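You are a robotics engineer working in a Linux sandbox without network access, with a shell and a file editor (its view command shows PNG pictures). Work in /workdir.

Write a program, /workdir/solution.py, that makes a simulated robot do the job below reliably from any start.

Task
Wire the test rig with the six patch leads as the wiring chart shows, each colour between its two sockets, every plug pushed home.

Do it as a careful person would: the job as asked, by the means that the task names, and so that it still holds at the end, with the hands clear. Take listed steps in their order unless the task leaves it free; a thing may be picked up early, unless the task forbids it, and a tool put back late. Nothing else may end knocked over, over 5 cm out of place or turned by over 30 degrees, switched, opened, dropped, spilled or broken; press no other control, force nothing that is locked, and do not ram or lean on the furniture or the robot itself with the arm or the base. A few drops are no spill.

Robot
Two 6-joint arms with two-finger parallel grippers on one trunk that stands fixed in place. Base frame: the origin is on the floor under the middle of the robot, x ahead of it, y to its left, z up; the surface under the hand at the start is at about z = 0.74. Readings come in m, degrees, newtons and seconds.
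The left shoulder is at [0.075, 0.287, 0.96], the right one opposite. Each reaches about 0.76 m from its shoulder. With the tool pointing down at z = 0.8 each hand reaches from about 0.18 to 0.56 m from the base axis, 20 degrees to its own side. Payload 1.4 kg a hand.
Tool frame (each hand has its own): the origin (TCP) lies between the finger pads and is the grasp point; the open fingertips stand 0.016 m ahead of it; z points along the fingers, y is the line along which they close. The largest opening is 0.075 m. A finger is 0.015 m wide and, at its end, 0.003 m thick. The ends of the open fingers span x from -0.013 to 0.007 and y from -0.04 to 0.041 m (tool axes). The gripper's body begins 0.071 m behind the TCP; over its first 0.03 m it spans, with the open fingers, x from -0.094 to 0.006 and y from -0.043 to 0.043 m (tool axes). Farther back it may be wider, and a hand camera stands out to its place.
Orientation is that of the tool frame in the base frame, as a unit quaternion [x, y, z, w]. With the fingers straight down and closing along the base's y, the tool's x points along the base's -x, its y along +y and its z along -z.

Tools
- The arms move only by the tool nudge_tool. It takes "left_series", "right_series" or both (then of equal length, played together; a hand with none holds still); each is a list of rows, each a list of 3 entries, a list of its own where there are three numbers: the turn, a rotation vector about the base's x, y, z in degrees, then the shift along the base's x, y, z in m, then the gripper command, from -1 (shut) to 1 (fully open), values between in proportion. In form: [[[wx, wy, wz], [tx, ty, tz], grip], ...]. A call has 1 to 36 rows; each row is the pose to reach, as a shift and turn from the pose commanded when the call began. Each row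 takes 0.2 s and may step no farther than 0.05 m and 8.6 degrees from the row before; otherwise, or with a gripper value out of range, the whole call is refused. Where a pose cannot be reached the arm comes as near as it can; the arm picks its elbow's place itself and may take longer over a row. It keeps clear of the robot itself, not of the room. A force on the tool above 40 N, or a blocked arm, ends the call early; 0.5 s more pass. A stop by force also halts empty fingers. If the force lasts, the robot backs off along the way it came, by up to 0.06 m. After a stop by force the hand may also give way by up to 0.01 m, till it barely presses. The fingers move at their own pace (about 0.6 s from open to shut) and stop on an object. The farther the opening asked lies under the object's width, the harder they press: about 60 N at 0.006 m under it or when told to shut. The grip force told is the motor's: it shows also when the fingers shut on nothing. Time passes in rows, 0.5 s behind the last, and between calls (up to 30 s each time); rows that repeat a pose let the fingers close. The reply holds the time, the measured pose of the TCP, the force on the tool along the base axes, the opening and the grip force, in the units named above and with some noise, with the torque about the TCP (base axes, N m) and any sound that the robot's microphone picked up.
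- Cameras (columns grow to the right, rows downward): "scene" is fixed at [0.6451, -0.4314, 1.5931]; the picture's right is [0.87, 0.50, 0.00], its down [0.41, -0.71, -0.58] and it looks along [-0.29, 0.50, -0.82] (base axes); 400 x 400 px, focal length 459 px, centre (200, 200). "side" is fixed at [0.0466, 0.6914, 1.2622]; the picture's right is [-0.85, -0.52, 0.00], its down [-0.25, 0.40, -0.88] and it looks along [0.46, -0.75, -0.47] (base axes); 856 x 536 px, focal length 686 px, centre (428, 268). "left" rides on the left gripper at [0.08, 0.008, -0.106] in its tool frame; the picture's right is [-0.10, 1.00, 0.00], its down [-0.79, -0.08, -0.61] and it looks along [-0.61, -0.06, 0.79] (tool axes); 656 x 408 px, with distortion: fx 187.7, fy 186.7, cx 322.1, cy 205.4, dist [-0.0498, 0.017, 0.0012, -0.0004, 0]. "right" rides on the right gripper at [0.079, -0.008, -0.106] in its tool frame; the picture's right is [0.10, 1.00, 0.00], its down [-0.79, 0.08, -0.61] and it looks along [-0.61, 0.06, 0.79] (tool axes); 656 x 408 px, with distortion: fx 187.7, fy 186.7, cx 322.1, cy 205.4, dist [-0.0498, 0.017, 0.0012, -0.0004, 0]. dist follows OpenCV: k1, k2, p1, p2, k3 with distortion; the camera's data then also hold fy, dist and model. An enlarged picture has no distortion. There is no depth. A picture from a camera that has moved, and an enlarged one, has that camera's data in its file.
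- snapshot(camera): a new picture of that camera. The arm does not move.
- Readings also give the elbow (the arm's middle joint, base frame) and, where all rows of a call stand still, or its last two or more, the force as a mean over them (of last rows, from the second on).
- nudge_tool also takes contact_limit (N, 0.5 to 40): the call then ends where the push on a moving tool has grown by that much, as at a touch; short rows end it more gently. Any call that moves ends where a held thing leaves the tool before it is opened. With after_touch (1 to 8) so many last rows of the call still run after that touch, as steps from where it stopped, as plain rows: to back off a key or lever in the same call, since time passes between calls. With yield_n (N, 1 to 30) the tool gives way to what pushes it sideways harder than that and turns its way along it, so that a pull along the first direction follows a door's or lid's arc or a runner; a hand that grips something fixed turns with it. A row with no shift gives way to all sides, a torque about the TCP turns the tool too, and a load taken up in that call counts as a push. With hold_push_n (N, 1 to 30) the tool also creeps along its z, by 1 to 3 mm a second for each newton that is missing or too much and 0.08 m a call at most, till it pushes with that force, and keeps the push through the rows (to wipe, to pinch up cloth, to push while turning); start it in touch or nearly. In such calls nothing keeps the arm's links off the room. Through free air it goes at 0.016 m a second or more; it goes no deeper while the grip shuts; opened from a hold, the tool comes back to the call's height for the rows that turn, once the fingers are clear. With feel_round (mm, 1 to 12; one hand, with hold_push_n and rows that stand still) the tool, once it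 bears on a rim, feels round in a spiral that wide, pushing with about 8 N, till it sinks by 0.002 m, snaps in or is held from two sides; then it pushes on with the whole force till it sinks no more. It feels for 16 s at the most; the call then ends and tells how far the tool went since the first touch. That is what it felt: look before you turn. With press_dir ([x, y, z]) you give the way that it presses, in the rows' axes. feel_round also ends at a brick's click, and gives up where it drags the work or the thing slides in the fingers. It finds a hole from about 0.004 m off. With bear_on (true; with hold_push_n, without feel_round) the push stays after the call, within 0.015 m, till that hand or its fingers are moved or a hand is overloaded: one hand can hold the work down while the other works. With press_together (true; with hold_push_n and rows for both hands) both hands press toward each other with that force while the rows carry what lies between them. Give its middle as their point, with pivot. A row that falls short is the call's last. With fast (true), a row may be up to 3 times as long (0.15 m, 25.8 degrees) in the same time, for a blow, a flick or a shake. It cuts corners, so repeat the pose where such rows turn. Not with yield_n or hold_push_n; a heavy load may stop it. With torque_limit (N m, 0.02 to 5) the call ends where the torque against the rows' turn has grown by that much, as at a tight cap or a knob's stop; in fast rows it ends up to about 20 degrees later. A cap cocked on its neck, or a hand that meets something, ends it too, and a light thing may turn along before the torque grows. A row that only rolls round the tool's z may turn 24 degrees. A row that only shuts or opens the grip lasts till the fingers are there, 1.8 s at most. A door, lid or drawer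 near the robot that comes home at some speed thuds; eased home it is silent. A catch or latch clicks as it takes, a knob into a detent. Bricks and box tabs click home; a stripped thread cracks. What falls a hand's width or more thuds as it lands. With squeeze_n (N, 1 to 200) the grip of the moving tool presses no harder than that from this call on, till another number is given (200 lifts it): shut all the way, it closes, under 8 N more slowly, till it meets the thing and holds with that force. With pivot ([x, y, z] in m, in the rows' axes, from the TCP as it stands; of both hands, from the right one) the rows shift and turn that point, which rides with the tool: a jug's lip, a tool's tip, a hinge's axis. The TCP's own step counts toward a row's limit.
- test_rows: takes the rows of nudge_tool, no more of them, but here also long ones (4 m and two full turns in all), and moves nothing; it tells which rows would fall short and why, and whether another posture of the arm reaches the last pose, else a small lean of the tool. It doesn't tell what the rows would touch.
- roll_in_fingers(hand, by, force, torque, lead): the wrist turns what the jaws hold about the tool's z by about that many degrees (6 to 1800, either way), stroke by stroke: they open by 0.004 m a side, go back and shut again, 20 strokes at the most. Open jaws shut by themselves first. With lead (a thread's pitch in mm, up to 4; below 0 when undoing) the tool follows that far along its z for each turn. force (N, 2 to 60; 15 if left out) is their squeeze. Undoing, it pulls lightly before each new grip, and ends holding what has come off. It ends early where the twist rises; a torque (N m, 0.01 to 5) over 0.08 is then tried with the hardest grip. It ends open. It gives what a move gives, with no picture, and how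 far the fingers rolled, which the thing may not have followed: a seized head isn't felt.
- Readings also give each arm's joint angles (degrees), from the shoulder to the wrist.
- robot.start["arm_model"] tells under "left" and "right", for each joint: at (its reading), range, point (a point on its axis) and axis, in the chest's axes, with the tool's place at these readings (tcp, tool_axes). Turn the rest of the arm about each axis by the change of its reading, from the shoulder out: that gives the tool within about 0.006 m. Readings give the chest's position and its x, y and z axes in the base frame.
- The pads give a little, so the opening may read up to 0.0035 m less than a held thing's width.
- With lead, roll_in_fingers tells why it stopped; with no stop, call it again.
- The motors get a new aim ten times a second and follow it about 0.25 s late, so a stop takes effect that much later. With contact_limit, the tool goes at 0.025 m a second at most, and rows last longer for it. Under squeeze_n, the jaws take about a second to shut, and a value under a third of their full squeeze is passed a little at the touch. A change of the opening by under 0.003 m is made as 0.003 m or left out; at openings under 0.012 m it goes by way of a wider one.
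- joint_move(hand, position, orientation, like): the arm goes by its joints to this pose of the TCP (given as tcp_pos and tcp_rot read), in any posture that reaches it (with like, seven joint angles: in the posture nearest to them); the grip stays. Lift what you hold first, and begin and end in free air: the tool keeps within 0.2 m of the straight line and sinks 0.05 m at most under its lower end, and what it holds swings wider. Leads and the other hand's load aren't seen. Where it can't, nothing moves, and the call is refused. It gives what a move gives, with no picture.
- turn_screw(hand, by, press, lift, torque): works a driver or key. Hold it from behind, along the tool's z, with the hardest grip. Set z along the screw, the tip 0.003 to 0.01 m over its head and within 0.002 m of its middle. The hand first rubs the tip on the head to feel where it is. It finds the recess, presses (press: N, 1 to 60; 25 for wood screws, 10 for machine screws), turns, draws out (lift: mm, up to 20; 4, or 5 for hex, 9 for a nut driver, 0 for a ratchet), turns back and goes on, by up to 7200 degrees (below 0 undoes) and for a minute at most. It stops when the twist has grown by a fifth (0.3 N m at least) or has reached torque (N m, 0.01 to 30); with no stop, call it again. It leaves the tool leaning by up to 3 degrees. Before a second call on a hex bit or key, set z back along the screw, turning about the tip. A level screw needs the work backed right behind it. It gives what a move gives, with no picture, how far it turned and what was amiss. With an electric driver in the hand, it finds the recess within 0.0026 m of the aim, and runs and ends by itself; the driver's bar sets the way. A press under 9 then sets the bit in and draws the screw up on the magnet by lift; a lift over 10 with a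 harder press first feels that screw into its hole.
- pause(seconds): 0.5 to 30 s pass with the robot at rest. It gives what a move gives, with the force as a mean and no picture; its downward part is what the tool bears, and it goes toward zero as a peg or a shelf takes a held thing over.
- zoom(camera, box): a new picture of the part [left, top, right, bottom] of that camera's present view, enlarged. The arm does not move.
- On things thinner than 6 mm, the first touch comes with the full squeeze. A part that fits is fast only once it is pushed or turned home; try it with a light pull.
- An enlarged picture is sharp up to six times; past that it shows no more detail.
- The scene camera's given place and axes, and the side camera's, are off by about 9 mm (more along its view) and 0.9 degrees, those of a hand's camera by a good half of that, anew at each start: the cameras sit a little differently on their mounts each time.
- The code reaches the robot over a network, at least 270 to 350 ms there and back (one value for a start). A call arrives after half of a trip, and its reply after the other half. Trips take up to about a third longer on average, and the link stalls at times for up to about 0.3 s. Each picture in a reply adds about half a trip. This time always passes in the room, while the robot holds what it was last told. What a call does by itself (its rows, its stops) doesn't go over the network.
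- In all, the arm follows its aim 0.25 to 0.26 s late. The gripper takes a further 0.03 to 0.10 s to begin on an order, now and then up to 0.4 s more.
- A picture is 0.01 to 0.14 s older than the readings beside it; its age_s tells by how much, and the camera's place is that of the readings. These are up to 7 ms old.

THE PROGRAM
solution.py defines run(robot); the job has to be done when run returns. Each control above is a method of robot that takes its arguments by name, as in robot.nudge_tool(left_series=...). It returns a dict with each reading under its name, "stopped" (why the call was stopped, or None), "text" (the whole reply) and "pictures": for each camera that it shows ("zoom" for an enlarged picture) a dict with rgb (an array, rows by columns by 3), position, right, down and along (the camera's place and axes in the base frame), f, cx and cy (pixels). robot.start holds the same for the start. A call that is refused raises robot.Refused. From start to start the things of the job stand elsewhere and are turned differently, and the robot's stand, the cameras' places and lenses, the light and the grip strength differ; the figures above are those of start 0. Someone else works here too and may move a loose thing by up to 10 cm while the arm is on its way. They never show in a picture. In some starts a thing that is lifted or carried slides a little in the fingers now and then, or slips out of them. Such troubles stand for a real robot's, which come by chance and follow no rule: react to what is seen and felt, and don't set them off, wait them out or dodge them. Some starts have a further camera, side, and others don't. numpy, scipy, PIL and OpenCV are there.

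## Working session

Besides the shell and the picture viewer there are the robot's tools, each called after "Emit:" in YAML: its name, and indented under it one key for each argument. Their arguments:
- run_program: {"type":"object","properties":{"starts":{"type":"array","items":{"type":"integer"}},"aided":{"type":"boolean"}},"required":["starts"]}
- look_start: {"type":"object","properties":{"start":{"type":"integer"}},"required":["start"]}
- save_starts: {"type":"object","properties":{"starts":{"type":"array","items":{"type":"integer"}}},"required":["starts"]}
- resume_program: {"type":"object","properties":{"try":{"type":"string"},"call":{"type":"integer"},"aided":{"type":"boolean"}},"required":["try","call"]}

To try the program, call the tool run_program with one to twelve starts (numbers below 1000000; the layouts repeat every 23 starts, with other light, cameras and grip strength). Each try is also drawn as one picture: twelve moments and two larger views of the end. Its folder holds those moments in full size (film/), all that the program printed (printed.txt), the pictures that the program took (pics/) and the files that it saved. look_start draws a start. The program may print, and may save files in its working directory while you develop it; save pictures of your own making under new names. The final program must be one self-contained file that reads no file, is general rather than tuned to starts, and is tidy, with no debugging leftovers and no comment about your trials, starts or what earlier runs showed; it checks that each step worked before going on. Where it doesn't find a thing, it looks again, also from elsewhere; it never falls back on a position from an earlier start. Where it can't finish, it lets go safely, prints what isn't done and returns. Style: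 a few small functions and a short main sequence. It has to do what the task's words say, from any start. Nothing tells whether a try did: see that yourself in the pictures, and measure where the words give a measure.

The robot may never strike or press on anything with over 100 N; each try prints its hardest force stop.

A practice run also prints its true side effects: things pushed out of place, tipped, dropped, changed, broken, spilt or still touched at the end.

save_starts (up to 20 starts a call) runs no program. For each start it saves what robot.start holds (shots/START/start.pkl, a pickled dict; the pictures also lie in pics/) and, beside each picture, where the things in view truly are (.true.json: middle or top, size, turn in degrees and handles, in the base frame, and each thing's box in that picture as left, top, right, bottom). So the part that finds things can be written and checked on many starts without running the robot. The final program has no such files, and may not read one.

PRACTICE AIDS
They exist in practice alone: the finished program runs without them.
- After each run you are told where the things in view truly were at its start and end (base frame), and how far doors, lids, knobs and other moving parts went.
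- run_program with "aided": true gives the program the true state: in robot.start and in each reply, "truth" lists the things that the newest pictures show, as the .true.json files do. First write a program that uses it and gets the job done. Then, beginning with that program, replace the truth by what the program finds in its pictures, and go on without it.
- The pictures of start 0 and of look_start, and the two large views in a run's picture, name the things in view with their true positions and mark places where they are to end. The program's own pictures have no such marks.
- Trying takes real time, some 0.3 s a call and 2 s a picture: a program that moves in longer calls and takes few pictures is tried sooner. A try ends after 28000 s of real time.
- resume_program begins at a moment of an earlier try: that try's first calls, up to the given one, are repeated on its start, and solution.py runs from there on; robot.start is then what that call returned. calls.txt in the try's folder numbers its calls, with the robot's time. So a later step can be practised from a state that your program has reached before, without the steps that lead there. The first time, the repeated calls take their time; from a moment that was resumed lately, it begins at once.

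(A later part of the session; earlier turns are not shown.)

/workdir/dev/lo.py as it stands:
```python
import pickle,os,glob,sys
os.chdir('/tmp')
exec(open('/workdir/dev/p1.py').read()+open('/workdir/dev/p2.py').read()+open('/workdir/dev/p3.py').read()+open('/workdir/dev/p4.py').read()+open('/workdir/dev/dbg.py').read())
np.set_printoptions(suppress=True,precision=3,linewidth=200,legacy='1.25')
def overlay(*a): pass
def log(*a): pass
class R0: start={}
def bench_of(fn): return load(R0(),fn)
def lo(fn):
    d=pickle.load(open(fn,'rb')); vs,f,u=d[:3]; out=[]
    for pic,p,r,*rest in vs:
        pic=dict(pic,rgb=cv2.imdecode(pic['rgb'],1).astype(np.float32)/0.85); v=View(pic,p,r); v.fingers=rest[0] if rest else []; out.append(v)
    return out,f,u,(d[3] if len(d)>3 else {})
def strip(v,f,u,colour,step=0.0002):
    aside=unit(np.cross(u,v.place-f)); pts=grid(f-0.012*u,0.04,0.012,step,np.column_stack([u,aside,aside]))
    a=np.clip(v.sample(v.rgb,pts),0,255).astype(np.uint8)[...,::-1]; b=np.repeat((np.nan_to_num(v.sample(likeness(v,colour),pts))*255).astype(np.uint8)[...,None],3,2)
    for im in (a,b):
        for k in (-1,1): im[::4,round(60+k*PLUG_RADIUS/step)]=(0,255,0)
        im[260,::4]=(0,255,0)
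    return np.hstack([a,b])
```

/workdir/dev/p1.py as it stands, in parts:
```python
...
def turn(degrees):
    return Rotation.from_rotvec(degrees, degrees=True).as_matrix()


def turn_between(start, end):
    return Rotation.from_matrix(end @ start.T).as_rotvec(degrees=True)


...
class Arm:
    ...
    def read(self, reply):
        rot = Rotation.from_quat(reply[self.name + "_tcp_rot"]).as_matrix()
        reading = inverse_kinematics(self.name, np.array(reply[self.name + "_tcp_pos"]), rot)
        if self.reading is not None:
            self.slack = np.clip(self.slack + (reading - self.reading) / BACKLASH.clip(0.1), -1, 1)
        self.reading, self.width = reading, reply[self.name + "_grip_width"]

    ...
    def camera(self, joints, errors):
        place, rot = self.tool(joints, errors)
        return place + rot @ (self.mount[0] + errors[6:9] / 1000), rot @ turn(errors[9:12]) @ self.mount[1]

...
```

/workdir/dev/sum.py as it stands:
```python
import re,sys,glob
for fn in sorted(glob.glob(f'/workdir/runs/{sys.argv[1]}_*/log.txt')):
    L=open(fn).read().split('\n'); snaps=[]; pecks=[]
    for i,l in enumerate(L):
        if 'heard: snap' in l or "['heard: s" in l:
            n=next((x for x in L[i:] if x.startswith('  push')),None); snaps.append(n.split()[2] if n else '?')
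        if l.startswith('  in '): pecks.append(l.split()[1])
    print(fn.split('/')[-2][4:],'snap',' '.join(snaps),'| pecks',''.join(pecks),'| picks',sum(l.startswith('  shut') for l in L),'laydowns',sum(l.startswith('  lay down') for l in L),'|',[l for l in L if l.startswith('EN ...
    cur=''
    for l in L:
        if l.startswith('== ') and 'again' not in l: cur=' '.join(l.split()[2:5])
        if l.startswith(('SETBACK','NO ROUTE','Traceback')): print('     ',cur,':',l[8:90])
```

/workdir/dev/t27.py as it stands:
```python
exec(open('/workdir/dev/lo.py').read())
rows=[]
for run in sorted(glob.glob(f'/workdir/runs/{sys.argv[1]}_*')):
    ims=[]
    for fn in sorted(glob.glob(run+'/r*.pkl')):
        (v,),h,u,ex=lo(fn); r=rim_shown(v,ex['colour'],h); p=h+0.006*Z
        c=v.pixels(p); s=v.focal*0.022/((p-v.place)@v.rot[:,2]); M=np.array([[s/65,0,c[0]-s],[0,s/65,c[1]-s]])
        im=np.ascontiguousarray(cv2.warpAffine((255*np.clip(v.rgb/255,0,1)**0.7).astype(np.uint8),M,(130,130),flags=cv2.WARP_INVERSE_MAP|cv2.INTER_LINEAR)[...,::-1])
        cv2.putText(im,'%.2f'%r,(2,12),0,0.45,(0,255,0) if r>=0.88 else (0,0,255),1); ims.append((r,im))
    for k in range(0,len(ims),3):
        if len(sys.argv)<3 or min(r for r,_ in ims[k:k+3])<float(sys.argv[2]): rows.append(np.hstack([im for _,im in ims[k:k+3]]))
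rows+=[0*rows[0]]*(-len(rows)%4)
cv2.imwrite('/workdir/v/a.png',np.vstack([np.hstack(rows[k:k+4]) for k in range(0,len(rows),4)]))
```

Emit:
run_program:
  starts: [94,95,96,98,100,101,102,103,105,106,109,110]
  aided: true

```text
start 94: the program ran to its end; ended at 1287 s after 664 calls; force stops 0; side effects: none; picture: runs/027_start94/film.png
truly, at the start (base frame, m): red patch lead middle [0.381, -0.293, 0.742]; red plug middle [0.489, -0.318, 0.746], turned 86.0 degrees; red plug middle [0.491, -0.284, 0.746], turned 86.0 degrees; orange patch lead middle [0.465, 0.255, 0.742]; orange plug middle [0.574, 0.236, 0.746], turned 89.0 degrees; orange plug middle [0.574, 0.27, 0.746], turned 89.0 degrees; black patch lead middle [0.348, -0.122, 0.742]; black plug middle [0.349, -0.033, 0.746], turned 167.0 degrees; black plug middle [0.315, -0.025, 0.746], turned 167.0 degrees; yellow patch lead middle [0.25, -0.02, 0.742]; yellow plug middle [0.272, -0.129, 0.746], turned 20.0 degrees; yellow plug middle [0.303, -0.117, 0.746], turned 20.0 degrees; white patch lead middle [0.279, 0.151, 0.742]; white plug middle [0.389, 0.164, 0.746], turned 106.0 degrees; white plug middle [0.38, 0.197, 0.746], turned 106.0 degrees; blue patch lead middle [0.358, -0.206, 0.742]
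truly, at the end (base frame, m): red patch lead middle [0.499, 0.087, 0.818]; red plug middle [0.448, 0.118, 0.783], turned -110.0 degrees; red plug middle [0.512, 0.118, 0.783], turned 57.0 degrees; orange patch lead middle [0.459, 0.06, 0.795]; orange plug middle [0.448, 0.018, 0.783], turned 83.0 degrees; orange plug middle [0.448, 0.082, 0.783], turned 37.0 degrees; black patch lead middle [0.504, 0.0, 0.814]; black plug middle [0.512, 0.082, 0.783], turned 99.0 degrees; black plug middle [0.448, -0.021, 0.783], turned -97.0 degrees; yellow patch lead middle [0.524, -0.034, 0.792]; yellow plug middle [0.512, -0.004, 0.783], turned -83.0 degrees; yellow plug middle [0.448, -0.06, 0.783], turned -38.0 degrees; white patch lead middle [0.459, -0.083, 0.827]; white plug middle [0.448, -0.138, 0.783], turned 131.0 degrees; white plug middle [0.512, -0.09, 0.783], turned -2.0 degrees; blue patch lead middle [0.501, -0.107, 0.806]
All twelve plugs are home.

start 95: the program ran to its end; ended at 1272 s after 678 calls; force stops 0; side effects: none; picture: runs/027_start95/film.png
truly, at the start (base frame, m): red patch lead middle [0.359, -0.277, 0.742]; red plug middle [0.46, -0.303, 0.746], turned 71.0 degrees; red plug middle [0.471, -0.271, 0.746], turned 71.0 degrees; orange patch lead middle [0.42, 0.285, 0.742]; orange plug middle [0.528, 0.257, 0.746], turned 84.0 degrees; orange plug middle [0.531, 0.291, 0.746], turned 84.0 degrees; black patch lead middle [0.368, -0.059, 0.742]; black plug middle [0.346, 0.051, 0.746], turned -155.0 degrees; black plug middle [0.315, 0.036, 0.746], turned -155.0 degrees; yellow patch lead middle [0.227, 0.054, 0.742]; yellow plug middle [0.242, -0.056, 0.746], turned 17.0 degrees; yellow plug middle [0.275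, -0.046, 0.746], turned 17.0 degrees; white patch lead middle [0.382, 0.183, 0.742]; white plug middle [0.492, 0.169, 0.746], turned 92.0 degrees; white plug middle [0.491, 0.203, 0.746], turned 92.0 degrees; blue patch lead middle [0.279, -0.25, 0.742]
truly, at the end (base frame, m): red patch lead middle [0.507, 0.079, 0.808]; red plug middle [0.512, 0.118, 0.783], turned 69.0 degrees; red plug middle [0.448, 0.118, 0.783], turned -81.0 degrees; orange patch lead middle [0.464, 0.071, 0.799]; orange plug middle [0.448, 0.018, 0.783], turned 83.0 degrees; orange plug middle [0.448, 0.082, 0.783], turned 37.0 degrees; black patch lead middle [0.467, 0.014, 0.805]; black plug middle [0.512, 0.082, 0.783], turned 91.0 degrees; black plug middle [0.448, -0.021, 0.783], turned -99.0 degrees; yellow patch lead middle [0.524, -0.034, 0.791]; yellow plug middle [0.512, -0.004, 0.783], turned -82.0 degrees; yellow plug middle [0.448, -0.06, 0.783], turned -38.0 degrees; white patch lead middle [0.534, -0.119, 0.82]; white plug middle [0.512, -0.09, 0.783], turned -82.0 degrees; white plug middle [0.448, -0.138, 0.783], turned -47.0 degrees; blue patch lead middle [0.479, -0.084, 0.81]
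blue lead: the fingers missed the plug
All twelve plugs are home.

start 96: the program ran to its end; ended at 1308 s after 656 calls; force stops 0; side effects: none; picture: runs/027_start96/film.png
truly, at the start (base frame, m): red patch lead middle [0.434, -0.288, 0.742]; red plug middle [0.538, -0.251, 0.746], turned 119.0 degrees; red plug middle [0.522, -0.221, 0.746], turned 119.0 degrees; orange patch lead middle [0.346, 0.328, 0.742]; orange plug middle [0.452, 0.295, 0.746], turned 81.0 degrees; orange plug middle [0.457, 0.329, 0.746], turned 81.0 degrees; black patch lead middle [0.42, -0.034, 0.742]; black plug middle [0.412, 0.076, 0.746], turned -165.0 degrees; black plug middle [0.379, 0.068, 0.746], turned -165.0 degrees; yellow patch lead middle [0.288, 0.141, 0.744]; yellow plug middle [0.29, 0.03, 0.746], turned 10.0 degrees; yellow plug middle [0.323, 0.036, 0.746], turned 10.0 degrees; white patch lead middle [0.289, 0.17, 0.743]; white plug middle [0.394, 0.135, 0.746], turned 81.0 degrees; white plug middle [0.4, 0.169, 0.746], turned 81.0 degrees; blue patch lead middle [0.317, -0.192, 0.742]
truly, at the end (base frame, m): red patch lead middle [0.509, 0.136, 0.825]; red plug middle [0.562, 0.168, 0.783], turned 103.0 degrees; red plug middle [0.498, 0.168, 0.783], turned -78.0 degrees; orange patch lead middle [0.55, 0.093, 0.819]; orange plug middle [0.498, 0.068, 0.783], turned 84.0 degrees; orange plug middle [0.498, 0.132, 0.783], turned 48.0 degrees; black patch lead middle [0.575, 0.068, 0.812]; black plug middle [0.498, 0.029, 0.783], turned -99.0 degrees; black plug middle [0.562, 0.132, 0.783], turned -41.0 degrees; yellow patch lead middle [0.569, -0.005, 0.811]; yellow plug middle [0.498, -0.01, 0.783], turned 85.0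 degrees; yellow plug middle [0.562, 0.046, 0.783], turned -53.0 degrees; white patch lead middle [0.515, -0.036, 0.831]; white plug middle [0.562, -0.04, 0.783], turned 179.0 degrees; white plug middle [0.498, -0.088, 0.783], turned -48.0 degrees; blue patch lead middle [0.565, -0.022, 0.833]
All twelve plugs are home.

start 98: the program ran to its end; ended at 2055 s after 1062 calls; force stops 0; side effects: none; picture: runs/027_start98/film.png
truly, at the start (base frame, m): red patch lead middle [0.376, -0.204, 0.743]; red plug middle [0.473, -0.254, 0.746], turned 67.0 degrees; red plug middle [0.482, -0.232, 0.746], turned 71.0 degrees; orange patch lead middle [0.441, 0.321, 0.742]; orange plug middle [0.551, 0.309, 0.746], turned 93.0 degrees; orange plug middle [0.549, 0.343, 0.746], turned 93.0 degrees; black patch lead middle [0.419, -0.068, 0.742]; black plug middle [0.419, 0.043, 0.746], turned -171.0 degrees; black plug middle [0.385, 0.038, 0.746], turned -171.0 degrees; yellow patch lead middle [0.367, 0.046, 0.742]; yellow plug middle [0.311, -0.045, 0.746], turned -33.0 degrees; yellow plug middle [0.339, -0.063, 0.746], turned -33.0 degrees; white patch lead middle [0.401, 0.206, 0.742]; white plug middle [0.509, 0.232, 0.746], turned 112.0 degrees; white plug middle [0.496, 0.263, 0.746], turned 112.0 degrees; blue patch lead middle [0.444, -0.172, 0.742]
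truly, at the end (base frame, m): red patch lead middle [0.531, 0.125, 0.823]; red plug middle [0.562, 0.168, 0.783], turned 158.0 degrees; red plug middle [0.498, 0.168, 0.783], turned -81.0 degrees; orange patch lead middle [0.468, 0.095, 0.881]; orange plug middle [0.498, 0.068, 0.783], turned 89.0 degrees; orange plug middle [0.498, 0.132, 0.783], turned 44.0 degrees; black patch lead middle [0.576, 0.059, 0.825]; black plug middle [0.562, 0.132, 0.783], turned -127.0 degrees; black plug middle [0.498, 0.029, 0.783], turned -88.0 degrees; yellow patch lead middle [0.574, -0.001, 0.806]; yellow plug middle [0.562, 0.046, 0.783], turned 131.0 degrees; yellow plug middle [0.498, -0.01, 0.783], turned -99.0 degrees; white patch lead middle [0.518, -0.039, 0.821]; white plug middle [0.562, -0.04, 0.783], turned -146.0 degrees; white plug middle [0.498, -0.088, 0.783], turned 100.0 degrees; blue patch lead middle [0.552, -0.014, 0.831]
blue lead: the pin did not find the socket
blue lead: the pin did not find the socket
blue lead: the pin did not find the socket
All twelve plugs are home.

start 100: the program ran to its end; ended at 1387 s after 724 calls; force stops 1, the hardest at 40 N; side effects: none; picture: runs/027_start100/film.png
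truly, at the start (base frame, m): red patch lead middle [0.507, -0.205, 0.747]; red plug middle [0.602, -0.261, 0.746], turned 74.0 degrees; red plug middle [0.611, -0.228, 0.746], turned 74.0 degrees; orange patch lead middle [0.488, 0.321, 0.742]; orange plug middle [0.597, 0.302, 0.746], turned 89.0 degrees; orange plug middle [0.598, 0.336, 0.746], turned 89.0 degrees; black patch lead middle [0.42, 0.007, 0.742]; black plug middle [0.397, 0.117, 0.746], turned -152.0 degrees; black plug middle [0.367, 0.101, 0.746], turned -152.0 degrees; yellow patch lead middle [0.345, 0.023, 0.742]; yellow plug middle [0.304, -0.074, 0.746], turned -26.0 degrees; yellow plug middle [0.334, -0.088, 0.746], turned -26.0 degrees; white patch lead middle [0.451, 0.265, 0.742]; white plug middle [0.555, 0.228, 0.746], turned 79.0 degrees; white plug middle [0.561, 0.261, 0.746], turned 79.0 degrees; blue patch lead middle [0.426, -0.212, 0.742]
truly, at the end (base frame, m): red patch lead middle [0.549, 0.122, 0.821]; red plug middle [0.562, 0.168, 0.783], turned 109.0 degrees; red plug middle [0.498, 0.168, 0.783], turned 101.0 degrees; orange patch lead middle [0.472, 0.089, 0.824]; orange plug middle [0.498, 0.068, 0.784], turned 88.0 degrees; orange plug middle [0.498, 0.132, 0.783], turned -43.0 degrees; black patch lead middle [0.527, 0.061, 0.807]; black plug middle [0.562, 0.132, 0.783], turned 137.0 degrees; black plug middle [0.498, 0.029, 0.783], turned -97.0 degrees; yellow patch lead middle [0.555, 0.012, 0.81]; yellow plug middle [0.498, -0.01, 0.783], turned 83.0 degrees; yellow plug middle [0.562, 0.046, 0.783], turned 37.0 degrees; white patch lead middle [0.583, -0.074, 0.826]; white plug middle [0.498, -0.088, 0.783], turned -46.0 degrees; white plug middle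 [0.562, -0.04, 0.783], turned 90.0 degrees; blue patch lead middle [0.567, -0.038, 0.812]
blue lead: the helping hand missed the plug
blue lead: the helping hand missed the plug
All twelve plugs are home.

start 101: the program ran to its end; ended at 1327 s after 701 calls; force stops 0; side effects: none; picture: runs/027_start101/film.png
truly, at the start (base frame, m): red patch lead middle [0.451, -0.276, 0.742]; red plug middle [0.559, -0.25, 0.746], turned 113.0 degrees; red plug middle [0.546, -0.219, 0.746], turned 113.0 degrees; orange patch lead middle [0.427, 0.277, 0.742]; orange plug middle [0.536, 0.294, 0.746], turned 108.0 degrees; orange plug middle [0.526, 0.327, 0.746], turned 108.0 degrees; black patch lead middle [0.372, 0.07, 0.742]; black plug middle [0.351, 0.18, 0.746], turned -153.0 degrees; black plug middle [0.32, 0.165, 0.746], turned -153.0 degrees; yellow patch lead middle [0.336, 0.016, 0.742]; yellow plug middle [0.304, -0.082, 0.746], turned -25.0 degrees; yellow plug middle [0.335, -0.096, 0.746], turned -25.0 degrees; white patch lead middle [0.327, 0.262, 0.744]; white plug middle [0.437, 0.244, 0.746], turned 90.0 degrees; white plug middle [0.437, 0.277, 0.746], turned 89.0 degrees; blue patch lead middle [0.309, -0.181, 0.742]
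truly, at the end (base frame, m): red patch lead middle [0.494, 0.125, 0.815]; red plug middle [0.512, 0.168, 0.783], turned 104.0 degrees; red plug middle [0.448, 0.168, 0.783], turned -77.0 degrees; orange patch lead middle [0.438, 0.064, 0.806]; orange plug middle [0.448, 0.132, 0.783], turned -132.0 degrees; orange plug middle [0.448, 0.068, 0.783], turned 83.0 degrees; black patch lead middle [0.47, 0.06, 0.812]; black plug middle [0.512, 0.132, 0.783], turned 93.0 degrees; black plug middle [0.448, 0.029, 0.783], turned -97.0 degrees; yellow patch lead middle [0.501, 0.015, 0.799]; yellow plug middle [0.448, -0.01, 0.783], turned 74.0 degrees; yellow plug middle [0.512, 0.046, 0.783], turned 38.0 degrees; white patch lead middle [0.521, -0.046, 0.797]; white plug middle [0.512, -0.04, 0.783], turned -126.0 degrees; white plug middle [0.448, -0.088, 0.786], turned -43.0 degrees; blue patch lead middle [0.464, -0.069, 0.804]
All twelve plugs are home.

start 102: the program ran to its end; ended at 1269 s after 673 calls; force stops 0; side effects: none; picture: runs/027_start102/film.png
truly, at the start (base frame, m): red patch lead middle [0.434, -0.213, 0.742]; red plug middle [0.54, -0.242, 0.746], turned 83.0 degrees; red plug middle [0.544, -0.209, 0.746], turned 84.0 degrees; orange patch lead middle [0.335, 0.343, 0.742]; orange plug middle [0.434, 0.294, 0.746], turned 73.0 degrees; orange plug middle [0.444, 0.327, 0.746], turned 73.0 degrees; black patch lead middle [0.344, -0.08, 0.744]; black plug middle [0.37, 0.027, 0.746], turned 175.0 degrees; black plug middle [0.336, 0.03, 0.746], turned 175.0 degrees; yellow patch lead middle [0.327, 0.018, 0.742]; yellow plug middle [0.258, -0.068, 0.746], turned -30.0 degrees; yellow plug middle [0.288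, -0.085, 0.746], turned -30.0 degrees; white patch lead middle [0.239, 0.19, 0.742]; white plug middle [0.349, 0.18, 0.746], turned 94.0 degrees; white plug middle [0.347, 0.214, 0.746], turned 94.0 degrees; blue patch lead middle [0.361, -0.162, 0.743]
truly, at the end (base frame, m): red patch lead middle [0.502, 0.119, 0.813]; red plug middle [0.448, 0.168, 0.783], turned -78.0 degrees; red plug middle [0.512, 0.168, 0.783], turned -53.0 degrees; orange patch lead middle [0.432, 0.129, 0.804]; orange plug middle [0.448, 0.132, 0.783], turned -133.0 degrees; orange plug middle [0.448, 0.069, 0.784], turned 84.0 degrees; black patch lead middle [0.478, 0.063, 0.803]; black plug middle [0.512, 0.132, 0.783], turned 115.0 degrees; black plug middle [0.448, 0.029, 0.783], turned -98.0 degrees; yellow patch lead middle [0.52, -0.002, 0.801]; yellow plug middle [0.512, 0.046, 0.783], turned 128.0 degrees; yellow plug middle [0.448, -0.01, 0.783], turned -106.0 degrees; white patch lead middle [0.463, -0.038, 0.827]; white plug middle [0.448, -0.088, 0.783], turned 141.0 degrees; white plug middle [0.512, -0.04, 0.783], turned 8.0 degrees; blue patch lead middle [0.481, -0.084, 0.793]
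All twelve plugs are home.

start 103: the program ran to its end; ended at 4684 s after 2423 calls; force stops 0; side effects: none; picture: runs/027_start103/film.png
truly, at the start (base frame, m): red patch lead middle [0.389, -0.344, 0.742]; red plug middle [0.491, -0.303, 0.746], turned 121.0 degrees; red plug middle [0.474, -0.274, 0.746], turned 121.0 degrees; orange patch lead middle [0.503, 0.213, 0.742]; orange plug middle [0.61, 0.241, 0.746], turned 113.0 degrees; orange plug middle [0.597, 0.273, 0.746], turned 113.0 degrees; black patch lead middle [0.42, -0.069, 0.742]; black plug middle [0.407, 0.042, 0.746], turned -160.0 degrees; black plug middle [0.375, 0.031, 0.746], turned -160.0 degrees; yellow patch lead middle [0.362, 0.067, 0.742]; yellow plug middle [0.311, -0.029, 0.746], turned -25.0 degrees; yellow plug middle [0.342, -0.044, 0.746], turned -25.0 degrees; white patch lead middle [0.399, 0.198, 0.744]; white plug middle [0.507, 0.174, 0.746], turned 87.0 degrees; white plug middle [0.509, 0.208, 0.746], turned 85.0 degrees; blue patch lead middle [0.409, -0.212, 0.742]
truly, at the end (base frame, m): red patch lead middle [0.557, 0.084, 0.789]; red plug middle [0.562, 0.118, 0.783], turned 55.0 degrees; red plug middle [0.498, 0.118, 0.783], turned -70.0 degrees; orange patch lead middle [0.457, 0.071, 0.791]; orange plug middle [0.498, 0.082, 0.783], turned -25.0 degrees; orange plug middle [0.498, 0.018, 0.783], turned 61.0 degrees; black patch lead middle [0.421, -0.069, 0.742]; black plug middle [0.407, 0.042, 0.746], turned -160.0 degrees; black plug middle [0.39, 0.032, 0.746], turned -171.0 degrees; yellow patch lead middle [0.551, -0.003, 0.802]; yellow plug middle [0.498, -0.06, 0.783], turned -39.0 degrees; yellow plug middle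 [0.562, -0.004, 0.783], turned 6.0 degrees; white patch lead middle [0.383, -0.24, 0.758]; white plug middle [0.317, -0.236, 0.747], turned 163.0 degrees; white plug middle [0.346, -0.192, 0.746], turned -57.0 degrees; blue patch lead middle [0.445, -0.087, 0.769]
 not get to the plug
white lead: the helping hand does not get to the plug
white lead: the helping hand does not get to the plug
white lead: the helping hand does not get to the plug
white lead: the plug is not seen in the fingers
white lead: the fingers missed the plug
orange lead: the plug is not seen in the fingers
orange lead: the hand does not get to the plug
orange lead: the hand does not get to the plug
orange lead: the hand does not get to the plug
orange lead: the hand does not get to the plug
orange lead: the hand does not get to the plug
orange lead: no loose plug lies within reach
orange lead: the plug does not snap home
red lead: the hand does not get to the plug
red lead: the hand does not get to the plug
red lead: the hand does not get to the plug
red lead: the hand does not get to the plug
red lead: no loose plug lies within reach
red lead: the hand does not get to the plug
red lead: the hand does not get to the plug
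red lead: the hand does not get to the plug
black lead: the hand does not get to the plug
black lead: the hand does not get to the plug
black lead: the hand does not get to the plug
black lead: the hand does not get to the plug
black lead: no loose plug lies within reach
black lead: the hand does not get to the plug
black lead: the hand does not get to the plug
black lead: the hand does not get to the plug
blue lead: the helping hand does not get to the plug
blue lead: the helping hand does not get to the plug
blue lead: the helping hand does not get to the plug
blue lead: the pin did not find the socket
blue lead: the helping hand does not get to the plug
blue lead: the helping hand does not get to the plug
blue lead: the helping hand does not get to the plug
blue lead: the helping hand does not get to the plug
white lead: the helping hand does not get to the plug
white lead: the helping hand does not get to the plug
white lead: the plug is not seen in the fingers
white lead: the helping hand does not get to the plug
white lead: the helping hand does not get to the plug
white lead: the helping hand does not get to the plug
white lead: the pin did not find the socket
white lead: the helping hand does not get to the plug
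orange lead: the hand does not get to the plug
orange lead: the plug is not seen in the fingers
orange lead: the hand does not get to the plug
orange lead: the hand does not get to the plug
red lead: the hand does not get to the plug
Not done, no plug is home in: supply -, speaker left, speaker right, 0 V, left

start 105: the program ran to its end; ended at 1385 s after 713 calls; force stops 0; side effects: none; picture: runs/027_start105/film.png
truly, at the start (base frame, m): red patch lead middle [0.397, -0.309, 0.742]; red plug middle [0.498, -0.355, 0.746], turned 74.0 degrees; red plug middle [0.507, -0.322, 0.746], turned 74.0 degrees; orange patch lead middle [0.44, 0.262, 0.742]; orange plug middle [0.539, 0.212, 0.746], turned 72.0 degrees; orange plug middle [0.549, 0.244, 0.746], turned 72.0 degrees; black patch lead middle [0.346, -0.094, 0.742]; black plug middle [0.372, 0.013, 0.746], turned 175.0 degrees; black plug middle [0.339, 0.016, 0.746], turned 175.0 degrees; yellow patch lead middle [0.257, -0.048, 0.742]; yellow plug middle [0.262, -0.159, 0.746], turned 12.0 degrees; yellow plug middle [0.295, -0.152, 0.746], turned 12.0 degrees; white patch lead middle [0.362, 0.202, 0.742]; white plug middle [0.468, 0.168, 0.746], turned 81.0 degrees; white plug middle [0.473, 0.201, 0.746], turned 81.0 degrees; blue patch lead middle [0.245, -0.191, 0.742]
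truly, at the end (base frame, m): red patch lead middle [0.526, 0.058, 0.798]; red plug middle [0.512, 0.068, 0.783], turned 92.0 degrees; red plug middle [0.448, 0.068, 0.783], turned -90.0 degrees; orange patch lead middle [0.446, 0.022, 0.805]; orange plug middle [0.448, 0.032, 0.783], turned -145.0 degrees; orange plug middle [0.448, -0.032, 0.783], turned 90.0 degrees; black patch lead middle [0.53, -0.038, 0.806]; black plug middle [0.448, -0.071, 0.783], turned -88.0 degrees; black plug middle [0.512, 0.032, 0.783], turned -55.0 degrees; yellow patch lead middle [0.491, -0.035, 0.794]; yellow plug middle [0.512, -0.054, 0.783], turned -83.0 degrees; yellow plug middle [0.448, -0.11, 0.783], turned -32.0 degrees; white patch lead middle [0.526, -0.179, 0.815]; white plug middle [0.448, -0.188, 0.783], turned -49.0 degrees; white plug middle [0.512, -0.14, 0.783], turned 95.0 degrees; blue patch lead middle [0.488, -0.178, 0.795]
white lead: the fingers missed the plug
All twelve plugs are home.

start 106: the program ran to its end; ended at 1848 s after 981 calls; force stops 0; side effects: none; picture: runs/027_start106/film.png
truly, at the start (base frame, m): red patch lead middle [0.312, -0.241, 0.744]; red plug middle [0.403, -0.301, 0.746], turned 68.0 degrees; red plug middle [0.42, -0.272, 0.746], turned 65.0 degrees; orange patch lead middle [0.41, 0.269, 0.742]; orange plug middle [0.516, 0.238, 0.746], turned 82.0 degrees; orange plug middle [0.521, 0.271, 0.746], turned 82.0 degrees; black patch lead middle [0.31, 0.027, 0.766]; black plug middle [0.308, 0.121, 0.746], turned -160.0 degrees; black plug middle [0.275, 0.109, 0.746], turned -160.0 degrees; yellow patch lead middle [0.308, -0.046, 0.742]; yellow plug middle [0.292, -0.156, 0.746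], turned 0.0 degrees; yellow plug middle [0.325, -0.156, 0.746], turned 0.0 degrees; white patch lead middle [0.444, 0.175, 0.742]; white plug middle [0.554, 0.16, 0.746], turned 91.0 degrees; white plug middle [0.553, 0.194, 0.746], turned 91.0 degrees; blue patch lead middle [0.296, -0.197, 0.745]
truly, at the end (base frame, m): red patch lead middle [0.442, 0.084, 0.794]; red plug middle [0.462, 0.118, 0.783], turned 122.0 degrees; red plug middle [0.398, 0.118, 0.783], turned 75.0 degrees; orange patch lead middle [0.415, 0.06, 0.803]; orange plug middle [0.398, 0.018, 0.783], turned 83.0 degrees; orange plug middle [0.398, 0.082, 0.783], turned 36.0 degrees; black patch lead middle [0.477, 0.019, 0.815]; black plug middle [0.398, -0.021, 0.783], turned -64.0 degrees; black plug middle [0.462, 0.082, 0.783], turned 123.0 degrees; yellow patch lead middle [0.478, -0.04, 0.806]; yellow plug middle [0.398, -0.06, 0.783], turned -37.0 degrees; yellow plug middle [0.462, -0.004, 0.783], turned 98.0 degrees; white patch lead middle [0.444, 0.175, 0.742]; white plug middle [0.554, 0.16, 0.746], turned 91.0 degrees; white plug middle [0.553, 0.194, 0.746], turned 91.0 degrees; blue patch lead middle [0.416, -0.087, 0.824]
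white lead: no loose plug lies within reach
white lead: no loose plug lies within reach
white lead: no loose plug lies within reach
white lead: no loose plug lies within reach
white lead: no loose plug lies within reach
white lead: no loose plug lies within reach
white lead: no loose plug lies within reach
white lead: no loose plug lies within reach
red lead: no loose plug lies within reach
white lead: no loose plug lies within reach
white lead: no loose plug lies within reach
white lead: no loose plug lies within reach
white lead: no loose plug lies within reach
white lead: no loose plug lies within reach
white lead: no loose plug lies within reach
white lead: no loose plug lies within reach
white lead: no loose plug lies within reach
Not done, no plug is home in: speaker left, left

start 109: the program ran to its end; ended at 1294 s after 660 calls; force stops 0; side effects: none; picture: runs/027_start109/film.png
truly, at the start (base frame, m): red patch lead middle [0.425, -0.299, 0.742]; red plug middle [0.535, -0.298, 0.746], turned 100.0 degrees; red plug middle [0.53, -0.264, 0.746], turned 100.0 degrees; orange patch lead middle [0.325, 0.216, 0.742]; orange plug middle [0.435, 0.226, 0.746], turned 104.0 degrees; orange plug middle [0.427, 0.259, 0.746], turned 104.0 degrees; black patch lead middle [0.416, -0.099, 0.742]; black plug middle [0.398, 0.011, 0.746], turned -160.0 degrees; black plug middle [0.366, -0.001, 0.746], turned -160.0 degrees; yellow patch lead middle [0.338, -0.034, 0.742]; yellow plug middle [0.307, -0.138, 0.746], turned -14.0 degrees; yellow plug middle [0.34, -0.147, 0.746], turned -14.0 degrees; white patch lead middle [0.424, 0.239, 0.747]; white plug middle [0.52, 0.187, 0.746], turned 70.0 degrees; white plug middle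 [0.531, 0.219, 0.746], turned 70.0 degrees; blue patch lead middle [0.352, -0.239, 0.742]
truly, at the end (base frame, m): red patch lead middle [0.568, 0.077, 0.828]; red plug middle [0.562, 0.118, 0.783], turned 117.0 degrees; red plug middle [0.498, 0.118, 0.783], turned -78.0 degrees; orange patch lead middle [0.552, 0.044, 0.83]; orange plug middle [0.498, 0.018, 0.783], turned 83.0 degrees; orange plug middle [0.498, 0.082, 0.783], turned 47.0 degrees; black patch lead middle [0.564, 0.036, 0.797]; black plug middle [0.562, 0.082, 0.783], turned 92.0 degrees; black plug middle [0.498, -0.021, 0.783], turned -98.0 degrees; yellow patch lead middle [0.575, -0.047, 0.799]; yellow plug middle [0.498, -0.06, 0.783], turned -38.0 degrees; yellow plug middle [0.562, -0.004, 0.783], turned 98.0 degrees; white patch lead middle [0.578, -0.127, 0.811]; white plug middle [0.498, -0.138, 0.783], turned -47.0 degrees; white plug middle [0.562, -0.09, 0.783], turned 72.0 degrees; blue patch lead middle [0.565, -0.083, 0.807]
All twelve plugs are home.

start 110: the program ran to its end; ended at 1700 s after 904 calls; force stops 0; side effects: none; picture: runs/027_start110/film.png
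truly, at the start (base frame, m): red patch lead middle [0.293, -0.298, 0.742]; red plug middle [0.402, -0.317, 0.746], turned 89.0 degrees; red plug middle [0.403, -0.283, 0.746], turned 89.0 degrees; orange patch lead middle [0.497, 0.293, 0.742]; orange plug middle [0.601, 0.255, 0.746], turned 79.0 degrees; orange plug middle [0.608, 0.288, 0.746], turned 79.0 degrees; black patch lead middle [0.372, -0.07, 0.742]; black plug middle [0.36, 0.041, 0.746], turned -160.0 degrees; black plug middle [0.328, 0.03, 0.746], turned -160.0 degrees; yellow patch lead middle [0.27, -0.033, 0.742]; yellow plug middle [0.245, -0.141, 0.746], turned -4.0 degrees; yellow plug middle [0.279, -0.144, 0.746], turned -4.0 degrees; white patch lead middle [0.322, 0.194, 0.742]; white plug middle [0.433, 0.186, 0.746], turned 95.0 degrees; white plug middle [0.43, 0.22, 0.746], turned 95.0 degrees; blue patch lead middle [0.37, -0.205, 0.742]
truly, at the end (base frame, m): red patch lead middle [0.512, 0.072, 0.821]; red plug middle [0.512, 0.118, 0.783], turned 103.0 degrees; red plug middle [0.448, 0.118, 0.783], turned -89.0 degrees; orange patch lead middle [0.497, 0.293, 0.742]; orange plug middle [0.601, 0.255, 0.746], turned 79.0 degrees; orange plug middle [0.608, 0.288, 0.746], turned 79.0 degrees; black patch lead middle [0.469, 0.015, 0.806]; black plug middle [0.512, 0.082, 0.783], turned 92.0 degrees; black plug middle [0.448, -0.021, 0.783], turned -99.0 degrees; yellow patch lead middle [0.525, -0.041, 0.796]; yellow plug middle [0.448, -0.06, 0.783], turned -39.0 degrees; yellow plug middle [0.512, -0.004, 0.783], turned 98.0 degrees; white patch lead middle [0.462, -0.079, 0.829]; white plug middle [0.448, -0.138, 0.783], turned 134.0 degrees; white plug middle [0.512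, -0.09, 0.783], turned -3.0 degrees; blue patch lead middle [0.473, -0.117, 0.803]
orange lead: no loose plug lies within reach
orange lead: no loose plug lies within reach
orange lead: no loose plug lies within reach
orange lead: no loose plug lies within reach
orange lead: no loose plug lies within reach
orange lead: no loose plug lies within reach
orange lead: no loose plug lies within reach
orange lead: no loose plug lies within reach
orange lead: no loose plug lies within reach
orange lead: no loose plug lies within reach
orange lead: no loose plug lies within reach
orange lead: no loose plug lies within reach
orange lead: no loose plug lies within reach
orange lead: no loose plug lies within reach
orange lead: no loose plug lies within reach
orange lead: no loose plug lies within reach
Not done, no plug is home in: ammeter out, 5 V
```

```bash
cd /workdir
python3 dev/sum.py 027 | grep -v '^     ' | cut -c1-220; grep -h '^calib' runs/027_*/log.txt; grep -c 'again' runs/027_*/log.txt | tr '\n' ' '
```

```text
start100 snap 11 22 22 11 22 22 22 22 27 22 22 11 | pecks 000000012000 | picks 15 laydowns 3 | ['END None'] stops 1 reach 0
start101 snap 22 22 22 22 22 22 22 22 22 22 22 22 | pecks 100200000111 | picks 14 laydowns 2 | ['END None'] stops 0 reach 0
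start102 snap 11 22 22 22 22 11 22 22 22 22 22 22 | pecks 000001110000 | picks 13 laydowns 1 | ['END None'] stops 0 reach 0
start103 snap 22 22 11 22 30 22 22 22 22 22 22 | pecks 000220012221 | picks 45 laydowns 37 | ['END None'] stops 3 reach 33
start105 snap 22 30 22 22 22 22 22 22 22 22 22 22 | pecks 011000010000 | picks 15 laydowns 2 | ['END None'] stops 3 reach 0
start106 snap 22 22 22 22 22 22 22 22 22 30 22 | pecks 00000001010 | picks 11 laydowns 1 | ['END None'] stops 0 reach 2
start109 snap 22 22 22 11 22 22 22 27 22 22 22 22 | pecks 000000000000 | picks 14 laydowns 2 | ['END None'] stops 0 reach 0
start110 snap 22 22 22 22 22 22 22 30 22 22 | pecks 0300000000 | picks 11 laydowns 1 | ['END None'] stops 0 reach 0
start94 snap 22 22 22 22 22 22 22 22 22 22 22 22 | pecks 001000000001 | picks 13 laydowns 1 | ['END None'] stops 0 reach 0
start95 snap 22 22 22 22 22 22 22 22 22 22 22 22 | pecks 100000000000 | picks 15 laydowns 2 | ['END None'] stops 0 reach 0
start96 snap 22 22 30 11 27 22 27 22 22 22 22 22 | pecks 002100000000 | picks 13 laydowns 1 | ['END None'] stops 0 reach 1
start98 snap 22 11 22 22 22 22 22 22 22 22 22 22 22 22 | pecks 000009100000003 | picks 17 laydowns 5 | ['END None'] stops 0 reach 0
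calib 0.806 [0.4948, -0.0154, 0.7769, -0.9219] [8, 8]
calib 0.8212 [0.4515, -0.0183, 0.7766, -1.2833] [8, 8]
calib 0.8119 [0.4623, -0.0107, 0.7752, -0.1115] [7, 8]
calib 1.364 [0.5201, -0.0414, 0.7742, 2.2249] [8, 9]
calib 1.2118 [0.4569, -0.09, 0.775, 2.8733] [8, 7]
calib 0.7328 [0.3932, -0.0639, 0.7765, -0.4536] [8, 8]
calib 0.8564 [0.5039, -0.0636, 0.7753, -0.3178] [8, 8]
calib 0.81 [0.4468, -0.0589, 0.777, 0.2791] [8, 8]
calib 0.9353 [0.4372, -0.0557, 0.7776, 0.2031] [8, 8]
calib 0.8745 [0.4501, -0.0602, 0.7777, 0.3165] [8, 8]
calib 0.7149 [0.4948, -0.0187, 0.7751, -1.0664] [7, 8]
calib 1.8813 [0.4987, 0.0146, 0.7784, 3.4776] [8, 7]
runs/027_start100/log.txt:0 runs/027_start101/log.txt:0 runs/027_start102/log.txt:0 runs/027_start103/log.txt:4 runs/027_start105/log.txt:0 runs/027_start106/log.txt:1 runs/027_start109/log.txt:0 runs/027_start110/log.txt:0 runs/027_start94/log.txt:0 runs/027_start95/log.txt:0 runs/027_start96/log.txt:0 runs/027_start98/log.txt:2 
```

```bash
cd /workdir; awk '/== .* white left/,/STATE/' runs/027_start101/log.txt | cut -c1-170 | tail -22; echo; sed -n 1,3p runs/027_start110/log.txt | cut -c1-300; awk '/== .* orange/{c++} c==1' runs/027_start110/log.txt | cut -c1-170 | head -20; echo; sed -n 1,3p runs/027_start106/log.txt | cut -c1-300;  awk '/== .* white/{c++} c==1' runs/027_start106/log.txt | cut -c1-170 | head -20
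```

```text
  lay down left 0.0695 [0.2815, -0.08, 0.7465] [-0.0, -1.0, -0.0]
  option 0.8925 [0.319, 0.052] [0.98, -0.17] right 0.0445
  option 0.8901 [0.28, -0.08] [0.64, -0.77] right 0.0
  located [0.3316, 0.0482, 0.7467] [0.97, -0.2426, -0.014] up 0.0002 0.8071 1.0
  shut 743.5 right 84.1983 [0.0011] [0.098, -0.6849, 0.005] 0.0104
  lay out right [0.2815, 0.0037] [0.0, 1.0] 0.0958 [0.2922, -0.0594, 1.1042] [-0.2427, 0.9541, 0.1752] [0.1955, -0.9769, -0.0868]
  meeting 0.5152 [0.2998, -0.0963, 0.88] [0.28, 0.0, 0.9] [0.2745, 0.2304, -0.9336] 1
  held [-0.4332, -1.0648, 0.7229] slant 84.1 83.1 0.1401 0.875
  vise 765.9 [0.0012] [-0.0013, 0.0, 0.0102] 0.0104
  regrip 774.6 [0.0007] [-0.6099, -0.0, 0.3579] 0.0106
  lay out right [0.2815, -0.0163] [-0.9031, 0.4294] 0.1061 [0.3302, -0.0251, 1.0705] [-0.7482, 0.117, 0.6531] [0.8138, -0.342, 0.4698]
  held [0.1407, -0.906, -0.228] slant 20.0 20.3 -0.0312 0.9375
  ring [0.0, 0.0, 0.0] 0.72
  down 0 [0.0, 0.0, 0.0] [0.9673, 1.0215, 0.0] -0.8548
  push 801.5 11 [0.0, 0.0] [-0.3513, -1.5639, -2.3724] [0.3, -0.2, 9.7] 0.0106
  in 0 [-0.2873, -1.0823, -8.3724]
NOTE 803.7 None ['heard: snap']
  push 803.7 22 [0.0, 0.0] [2.4632, -1.3708, 0.8554] [0.1, -0.5, 22.4] 0.0106
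  push 805.5 27 [0.0, 0.0] [3.4716, -1.4658, -2.4176] [1.5, -0.3, 26.3] 0.0106
  push 808.3 2 [0.0, 0.0] [1.1251, -0.5592, -0.9199] [1.0, -0.1, 1.6] 0.0106
  rims [0.9088000059127808, 0.8666999936103821, 0.8621000051498413]
STATE 419 left

calib 0.81 [0.4468, -0.0589, 0.777, 0.2791] [8, 8]
{'orange': (1.14, [0.594, 0.258]), 'yellow': (1.07, [0.244, -0.133]), 'white': (0.94, [0.424, 0.186]), 'black': (1.22, [0.362, 0.035]), 'blue': (1.04, [0.474, -0.198]), 'red': (0.87, [0.396, -0.315])}
STATE 47 surveyed
== 891.8 orange 5 V left 0.0727 20 150 [0.4464, 0.0191, 0.777]
  option 0.8947 [0.592, 0.2581] [0.98, -0.17] left 1.3658
  option 0.8919 [0.598, 0.2911] [0.98, -0.17] left 3.6165
  option 0.8884 [0.5995, 0.2911] [0.98, -0.17] left 4.344
  option 0.8743 [0.592, 0.2581] [0.98, -0.17] left 1.3658
SETBACK 922.4 no loose plug lies within reach

REFUSED 1.0026666666666668 is not a number from -1 to 1
NOTE 12.8 None ['left hand out of reach, approached as far as the arm can: row 9 (row 9: the arm would meet the other arm; short by 0.005 m and 2.0 degrees)']
NOTE 25.1 None ['left hand out of reach, approached as far as the arm can: row 9 (row 9: the arm would meet the other arm; short by 0.011 m and 7.0 degrees)']
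== 677.3 white left right 0.0522 20 200 [0.3926, -0.1419, 0.7765]
  option 0.8806 [0.5455, 0.155] [1.0, 0.0] left 2.0383
  option 0.8737 [0.5455, 0.188] [1.0, 0.0] left 1.9482
  option 0.6394 [0.553, 0.386] [-0.0, -1.0] left 12.7404
  option 0.871 [0.5455, 0.1535] [1.0, 0.0] left 2.0425
  option 0.8655 [0.5455, 0.1865] [1.0, 0.0] left 1.9522
  option 0.8094 [0.547, 0.1555] [1.0, 0.0] left 2.5957
  option 0.69 [0.351, 0.1265] [0.17, 0.98] right 1.075
  option 0.6681 [0.3465, -0.1565] [-0.0, -1.0] right 1.0125
  option 0.6401 [0.348, 0.1255] [0.0, 1.0] right 1.075
  option 0.653 [0.345, -0.157] [-0.0, -1.0] right 1.0125
SETBACK 712.3 no loose plug lies within reach
```

```bash
cd /workdir; grep -c REFUSED runs/027_*/log.txt | tr '\n' ' '; echo; for s in 103 98 105; do echo "--- $s"; awk '/STATE/{exit} {print}' runs/027_start$s/log.txt | cut -c1-220; done; awk '/== .* black/{c++} c>=1' runs/027_start103/log.txt | cut -c1-190 | head -24
```

```text
runs/027_start100/log.txt:0 runs/027_start101/log.txt:0 runs/027_start102/log.txt:0 runs/027_start103/log.txt:0 runs/027_start105/log.txt:0 runs/027_start106/log.txt:1 runs/027_start109/log.txt:0 runs/027_start110/log.txt:0 runs/027_start94/log.txt:0 runs/027_start95/log.txt:0 runs/027_start96/log.txt:1 runs/027_start98/log.txt:0 
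--- 103
calib 1.364 [0.5201, -0.0414, 0.7742, 2.2249] [8, 9]
{'yellow': (1.13, [0.366, -0.024]), 'black': (1.16, [0.428, 0.048]), 'blue': (1.09, [0.541, -0.21]), 'white': (1.14, [0.516, 0.192]), 'red': (1.14, [0.52, -0.29]), 'orange': (1.04, [0.602, 0.292])}
--- 98
calib 1.8813 [0.4987, 0.0146, 0.7784, 3.4776] [8, 7]
{'red': (1.11, [0.486, -0.226]), 'yellow': (1.21, [0.345, -0.041]), 'white': (1.09, [0.487, 0.254]), 'black': (0.87, [0.418, 0.055]), 'blue': (1.13, [0.558, -0.116]), 'orange': (1.09, [0.526, 0.337])}
--- 105
calib 1.2118 [0.4569, -0.09, 0.775, 2.8733] [8, 7]
{'orange': (1.05, [0.535, 0.273]), 'yellow': (1.1, [0.303, -0.131]), 'blue': (1.09, [0.35, -0.227]), 'white': (1.11, [0.456, 0.19]), 'black': (1.18, [0.375, 0.023]), 'red': (1.18, [0.522, -0.297])}
== 366.4 black 0 V left 0.1557 25 150 [0.5186, -0.0024, 0.7742]
  option 0.9015 [0.3975, 0.0363] [-0.34, 0.94] left 0.0
  option 0.8863 [0.429, 0.0483] [-0.34, 0.94] left 0.025
  option 0.6397 [0.5745, 0.1503] [0.0, 1.0] left 1.12
  option 0.6114 [0.507, 0.1848] [0.98, -0.17] left 0.1006
  located [0.391, 0.0506, 0.744] [-0.3701, 0.929, 0.0008] up -0.0001 0.8067 0.875
SETBACK 387.3 the hand does not get to the plug
NOTE 393.0 None ['right hand out of reach, approached as far as the arm can: row 2 (row 2: joint 4 at its end (1 is at the shoulder); short by 0.01 m and 0.0 degrees)']
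== 394.1 black 0 V left 0.1642 25 150 [0.5186, -0.0024, 0.7742]
  option 0.8993 [0.397, 0.0371] [-0.34, 0.94] left 0.0
  option 0.8873 [0.4285, 0.0506] [-0.34, 0.94] left 0.025
  option 0.6379 [0.5755, 0.1496] [0.0, 1.0] left 1.12
  option 0.6364 [0.5065, 0.1841] [0.98, -0.17] left 0.1276
  located [0.4228, 0.0626, 0.7437] [-0.3818, 0.9242, 0.0094] up -0.0004 0.8355 0.875
SETBACK 412.4 the hand does not get to the plug
NOTE 417.8 None ['right hand out of reach, approached as far as the arm can: row 1 (row 1: joint 4 at its end (1 is at the shoulder); short by 0.015 m and 1.0 degrees)']
== 418.9 black 0 V left 0.2261 25 150 [0.5186, -0.0024, 0.7742]
  option 0.9089 [0.3973, 0.0371] [-0.34, 0.94] left 0.0
  option 0.8977 [0.4288, 0.0491] [-0.34, 0.94] left 0.025
  option 0.6434 [0.5743, 0.1496] [0.0, 1.0] left 1.12
  option 0.6073 [0.5083, 0.1841] [0.98, -0.17] left 0.1288
  located [0.3912, 0.0507, 0.7434] [-0.3705, 0.9288, 0.0119] up -0.0007 0.8069 0.875
SETBACK 435.4 the hand does not get to the plug
NOTE 440.9 None ['right hand out of reach, approached as far as the arm can: row 1 (row 1: joint 4 at its end (1 is at the shoulder); short by 0.015 m and 1.0 degrees)']
```

```bash
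cd /workdir; python3 dev/t27.py 027 0.8 && python3 -c "
import cv2; print(cv2.imread('/workdir/v/a.png').shape)"; grep -h rims runs/027_*/log.txt | python3 -c "
import sys,numpy as np
a=np.array([eval(l.split('rims')[1]) for l in sys.stdin]); print(len(a),(a[:,0]>=.88).mean(),(a[:,:2].max(1)>=.88).mean(),np.sort(a.max(1))[:25].round(2))"; grep -n again -B1 runs/027_start{98,106}/log.txt | cut -c1-150
```

```text
(260, 1560, 3)
142 0.9507042253521126 0.9788732394366197 [0.21 0.53 0.91 1.   1.   1.   1.   1.   1.   1.   1.   1.   1.   1.
 1.   1.   1.   1.   1.   1.   1.   1.   1.   1.   1.  ]
runs/027_start98/log.txt-146-  rims [0.33329999446868896, 0.01899999938905239, 0.53329998254776]
runs/027_start98/log.txt:147:== again 733.7 speaker right
--
runs/027_start98/log.txt-268-  rims [0.20000000298023224, 0.20579999685287476, 0.11649999767541885]
runs/027_start98/log.txt:269:== again 1191.5 speaker right
--
runs/027_start106/log.txt-302-SETBACK 1343.2 no loose plug lies within reach
runs/027_start106/log.txt:303:== again 1350.8 ammeter in
```

```bash
cd /workdir; cat > dev/t28.py <<'E'
exec(open('/workdir/dev/lo.py').read())
for s in sys.argv[2:]:
    fn=min(glob.glob(f'/workdir/runs/{sys.argv[1]}_start{s}/state_*.pkl'),key=lambda f:int(f.split('_')[-1][:-4]))
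    b=bench_of(fn); print(s,b.rig)
    for n,a in b.arms.items():
        print(' ',n,a.errors.round(1))
        out=[]
        for arm,j,p,r in b.sightings:
            if arm is a:
                P,R=a.camera(j,a.errors); rr=turn(b.rig[3]*Z)
                gap=P+0.13*R[:,2]-(p+0.13*r[:,2])@rr.T-b.rig[:3]; tw=turn_between(rr@r,R)
                out.append('%.1f/%.2f'%(np.linalg.norm(gap)*1000,np.linalg.norm(tw)))
        print('    ',' '.join(out))
E
python3 dev/t28.py 027 103 98 105 94 109
```

```text
103 [ 0.52  -0.041  0.774  2.225]
  left [ 2.2  1.1  0.1 -2.4  0.   0.6 -2.9 -1.2 -1.   0.  -0.4  0.1  0.1 -0.2  0.1  0.1 -1.7  0. ]
     0.7/0.17 0.4/0.11 0.2/0.06 0.3/0.12 0.4/0.14 0.2/0.12 0.4/0.03 0.1/0.17
  right [ 2.7  0.2 -0.5 -6.7 -2.3  0.8  1.2 -4.4  7.6  0.1  0.   0.1 -0.1  0.2  0.1  0.3 -1.1  0. ]
     0.8/0.12 0.2/0.09 0.3/0.04 1.2/0.16 0.4/0.07 0.3/0.04 12.7/2.56 1.1/0.08 0.3/0.06
98 [0.499 0.015 0.778 3.478]
  left [ 3.7  0.7 -0.1  4.6 -0.2  0.9 -2.6 -0.8  7.1  0.2 -0.2  0.1  0.1 -0.2 -0.  -0.4 -1.3  0. ]
     1.4/0.15 0.3/0.15 1.0/0.12 0.5/0.15 0.6/0.16 0.2/0.07 0.3/0.07 0.6/0.14
  right [ 3.1 -0.2  1.1 -5.7  1.   1.4 -3.8 -1.7  8.1  0.1 -0.1  0.1 -0.1  0.2 -0.3 -0.4 -1.7  0. ]
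     14.5/3.36 0.4/0.12 0.9/0.10 1.0/0.02 0.6/0.12 13.6/2.83 0.9/0.10
105 [ 0.457 -0.09   0.775  2.873]
  left [ 2.6  0.2 -0.3  2.7  0.8  0.8  0.6 -0.9  1.7  0.2  0.2  0.1  0.1  1.1 -0.1  0.1 -0.4  0. ]
     1.1/0.13 0.5/0.17 0.6/0.21 1.1/0.12 1.2/0.09 0.5/0.17 4.9/1.02 0.6/0.06
  right [ 3.3 -0.  -0.4 -4.1 -1.5  1.8  3.8 -6.3 -7.7 -0.3 -0.   0.2 -0.1 -1.1  0.2  0.2 -0.4  0. ]
     0.7/0.07 0.2/0.10 0.2/0.07 1.2/0.11 0.3/0.08 0.6/0.06 0.2/0.24
94 [ 0.437 -0.056  0.778  0.203]
  left [-0.5  0.4  0.5  2.5  1.9  0.7  1.9 -1.8  4.  -0.6  0.1  0.1 -0.   0.8 -0.1 -0.3 -1.2 -0. ]
     0.7/0.13 1.0/0.21 0.2/0.08 0.2/0.17 3.5/0.13 0.3/0.13 0.5/0.07 0.9/0.10
  right [-0.3  0.5  0.3  2.2  1.9  0.8 -0.6 -2.5  6.7 -0.1  0.3  0.1  0.  -0.8 -0.1  0.1 -1.3 -0. ]
     0.5/0.12 0.3/0.02 0.5/0.14 0.7/0.19 0.6/0.11 0.3/0.11 0.5/0.06 0.2/0.16
109 [ 0.504 -0.064  0.775 -0.318]
  left [ -0.    0.8   0.   -1.7  -0.7   0.6 -12.4   2.2   7.1  -0.1   0.2  -0.    0.   -1.5   0.3   0.1  -1.5  -0. ]
     0.6/0.15 0.3/0.11 0.1/0.14 0.2/0.08 0.2/0.14 0.3/0.10 0.4/0.02 0.3/0.18
  right [ 0.4  0.6  0.4 -1.5 -2.2 -0.5 -8.6 -3.6 13.5 -0.5  0.5  0.  -0.   1.5 -0.2 -0.  -1.5  0. ]
     0.6/0.12 0.1/0.10 0.4/0.12 0.5/0.07 0.5/0.08 0.3/0.19 0.3/0.04 0.4/0.06
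```

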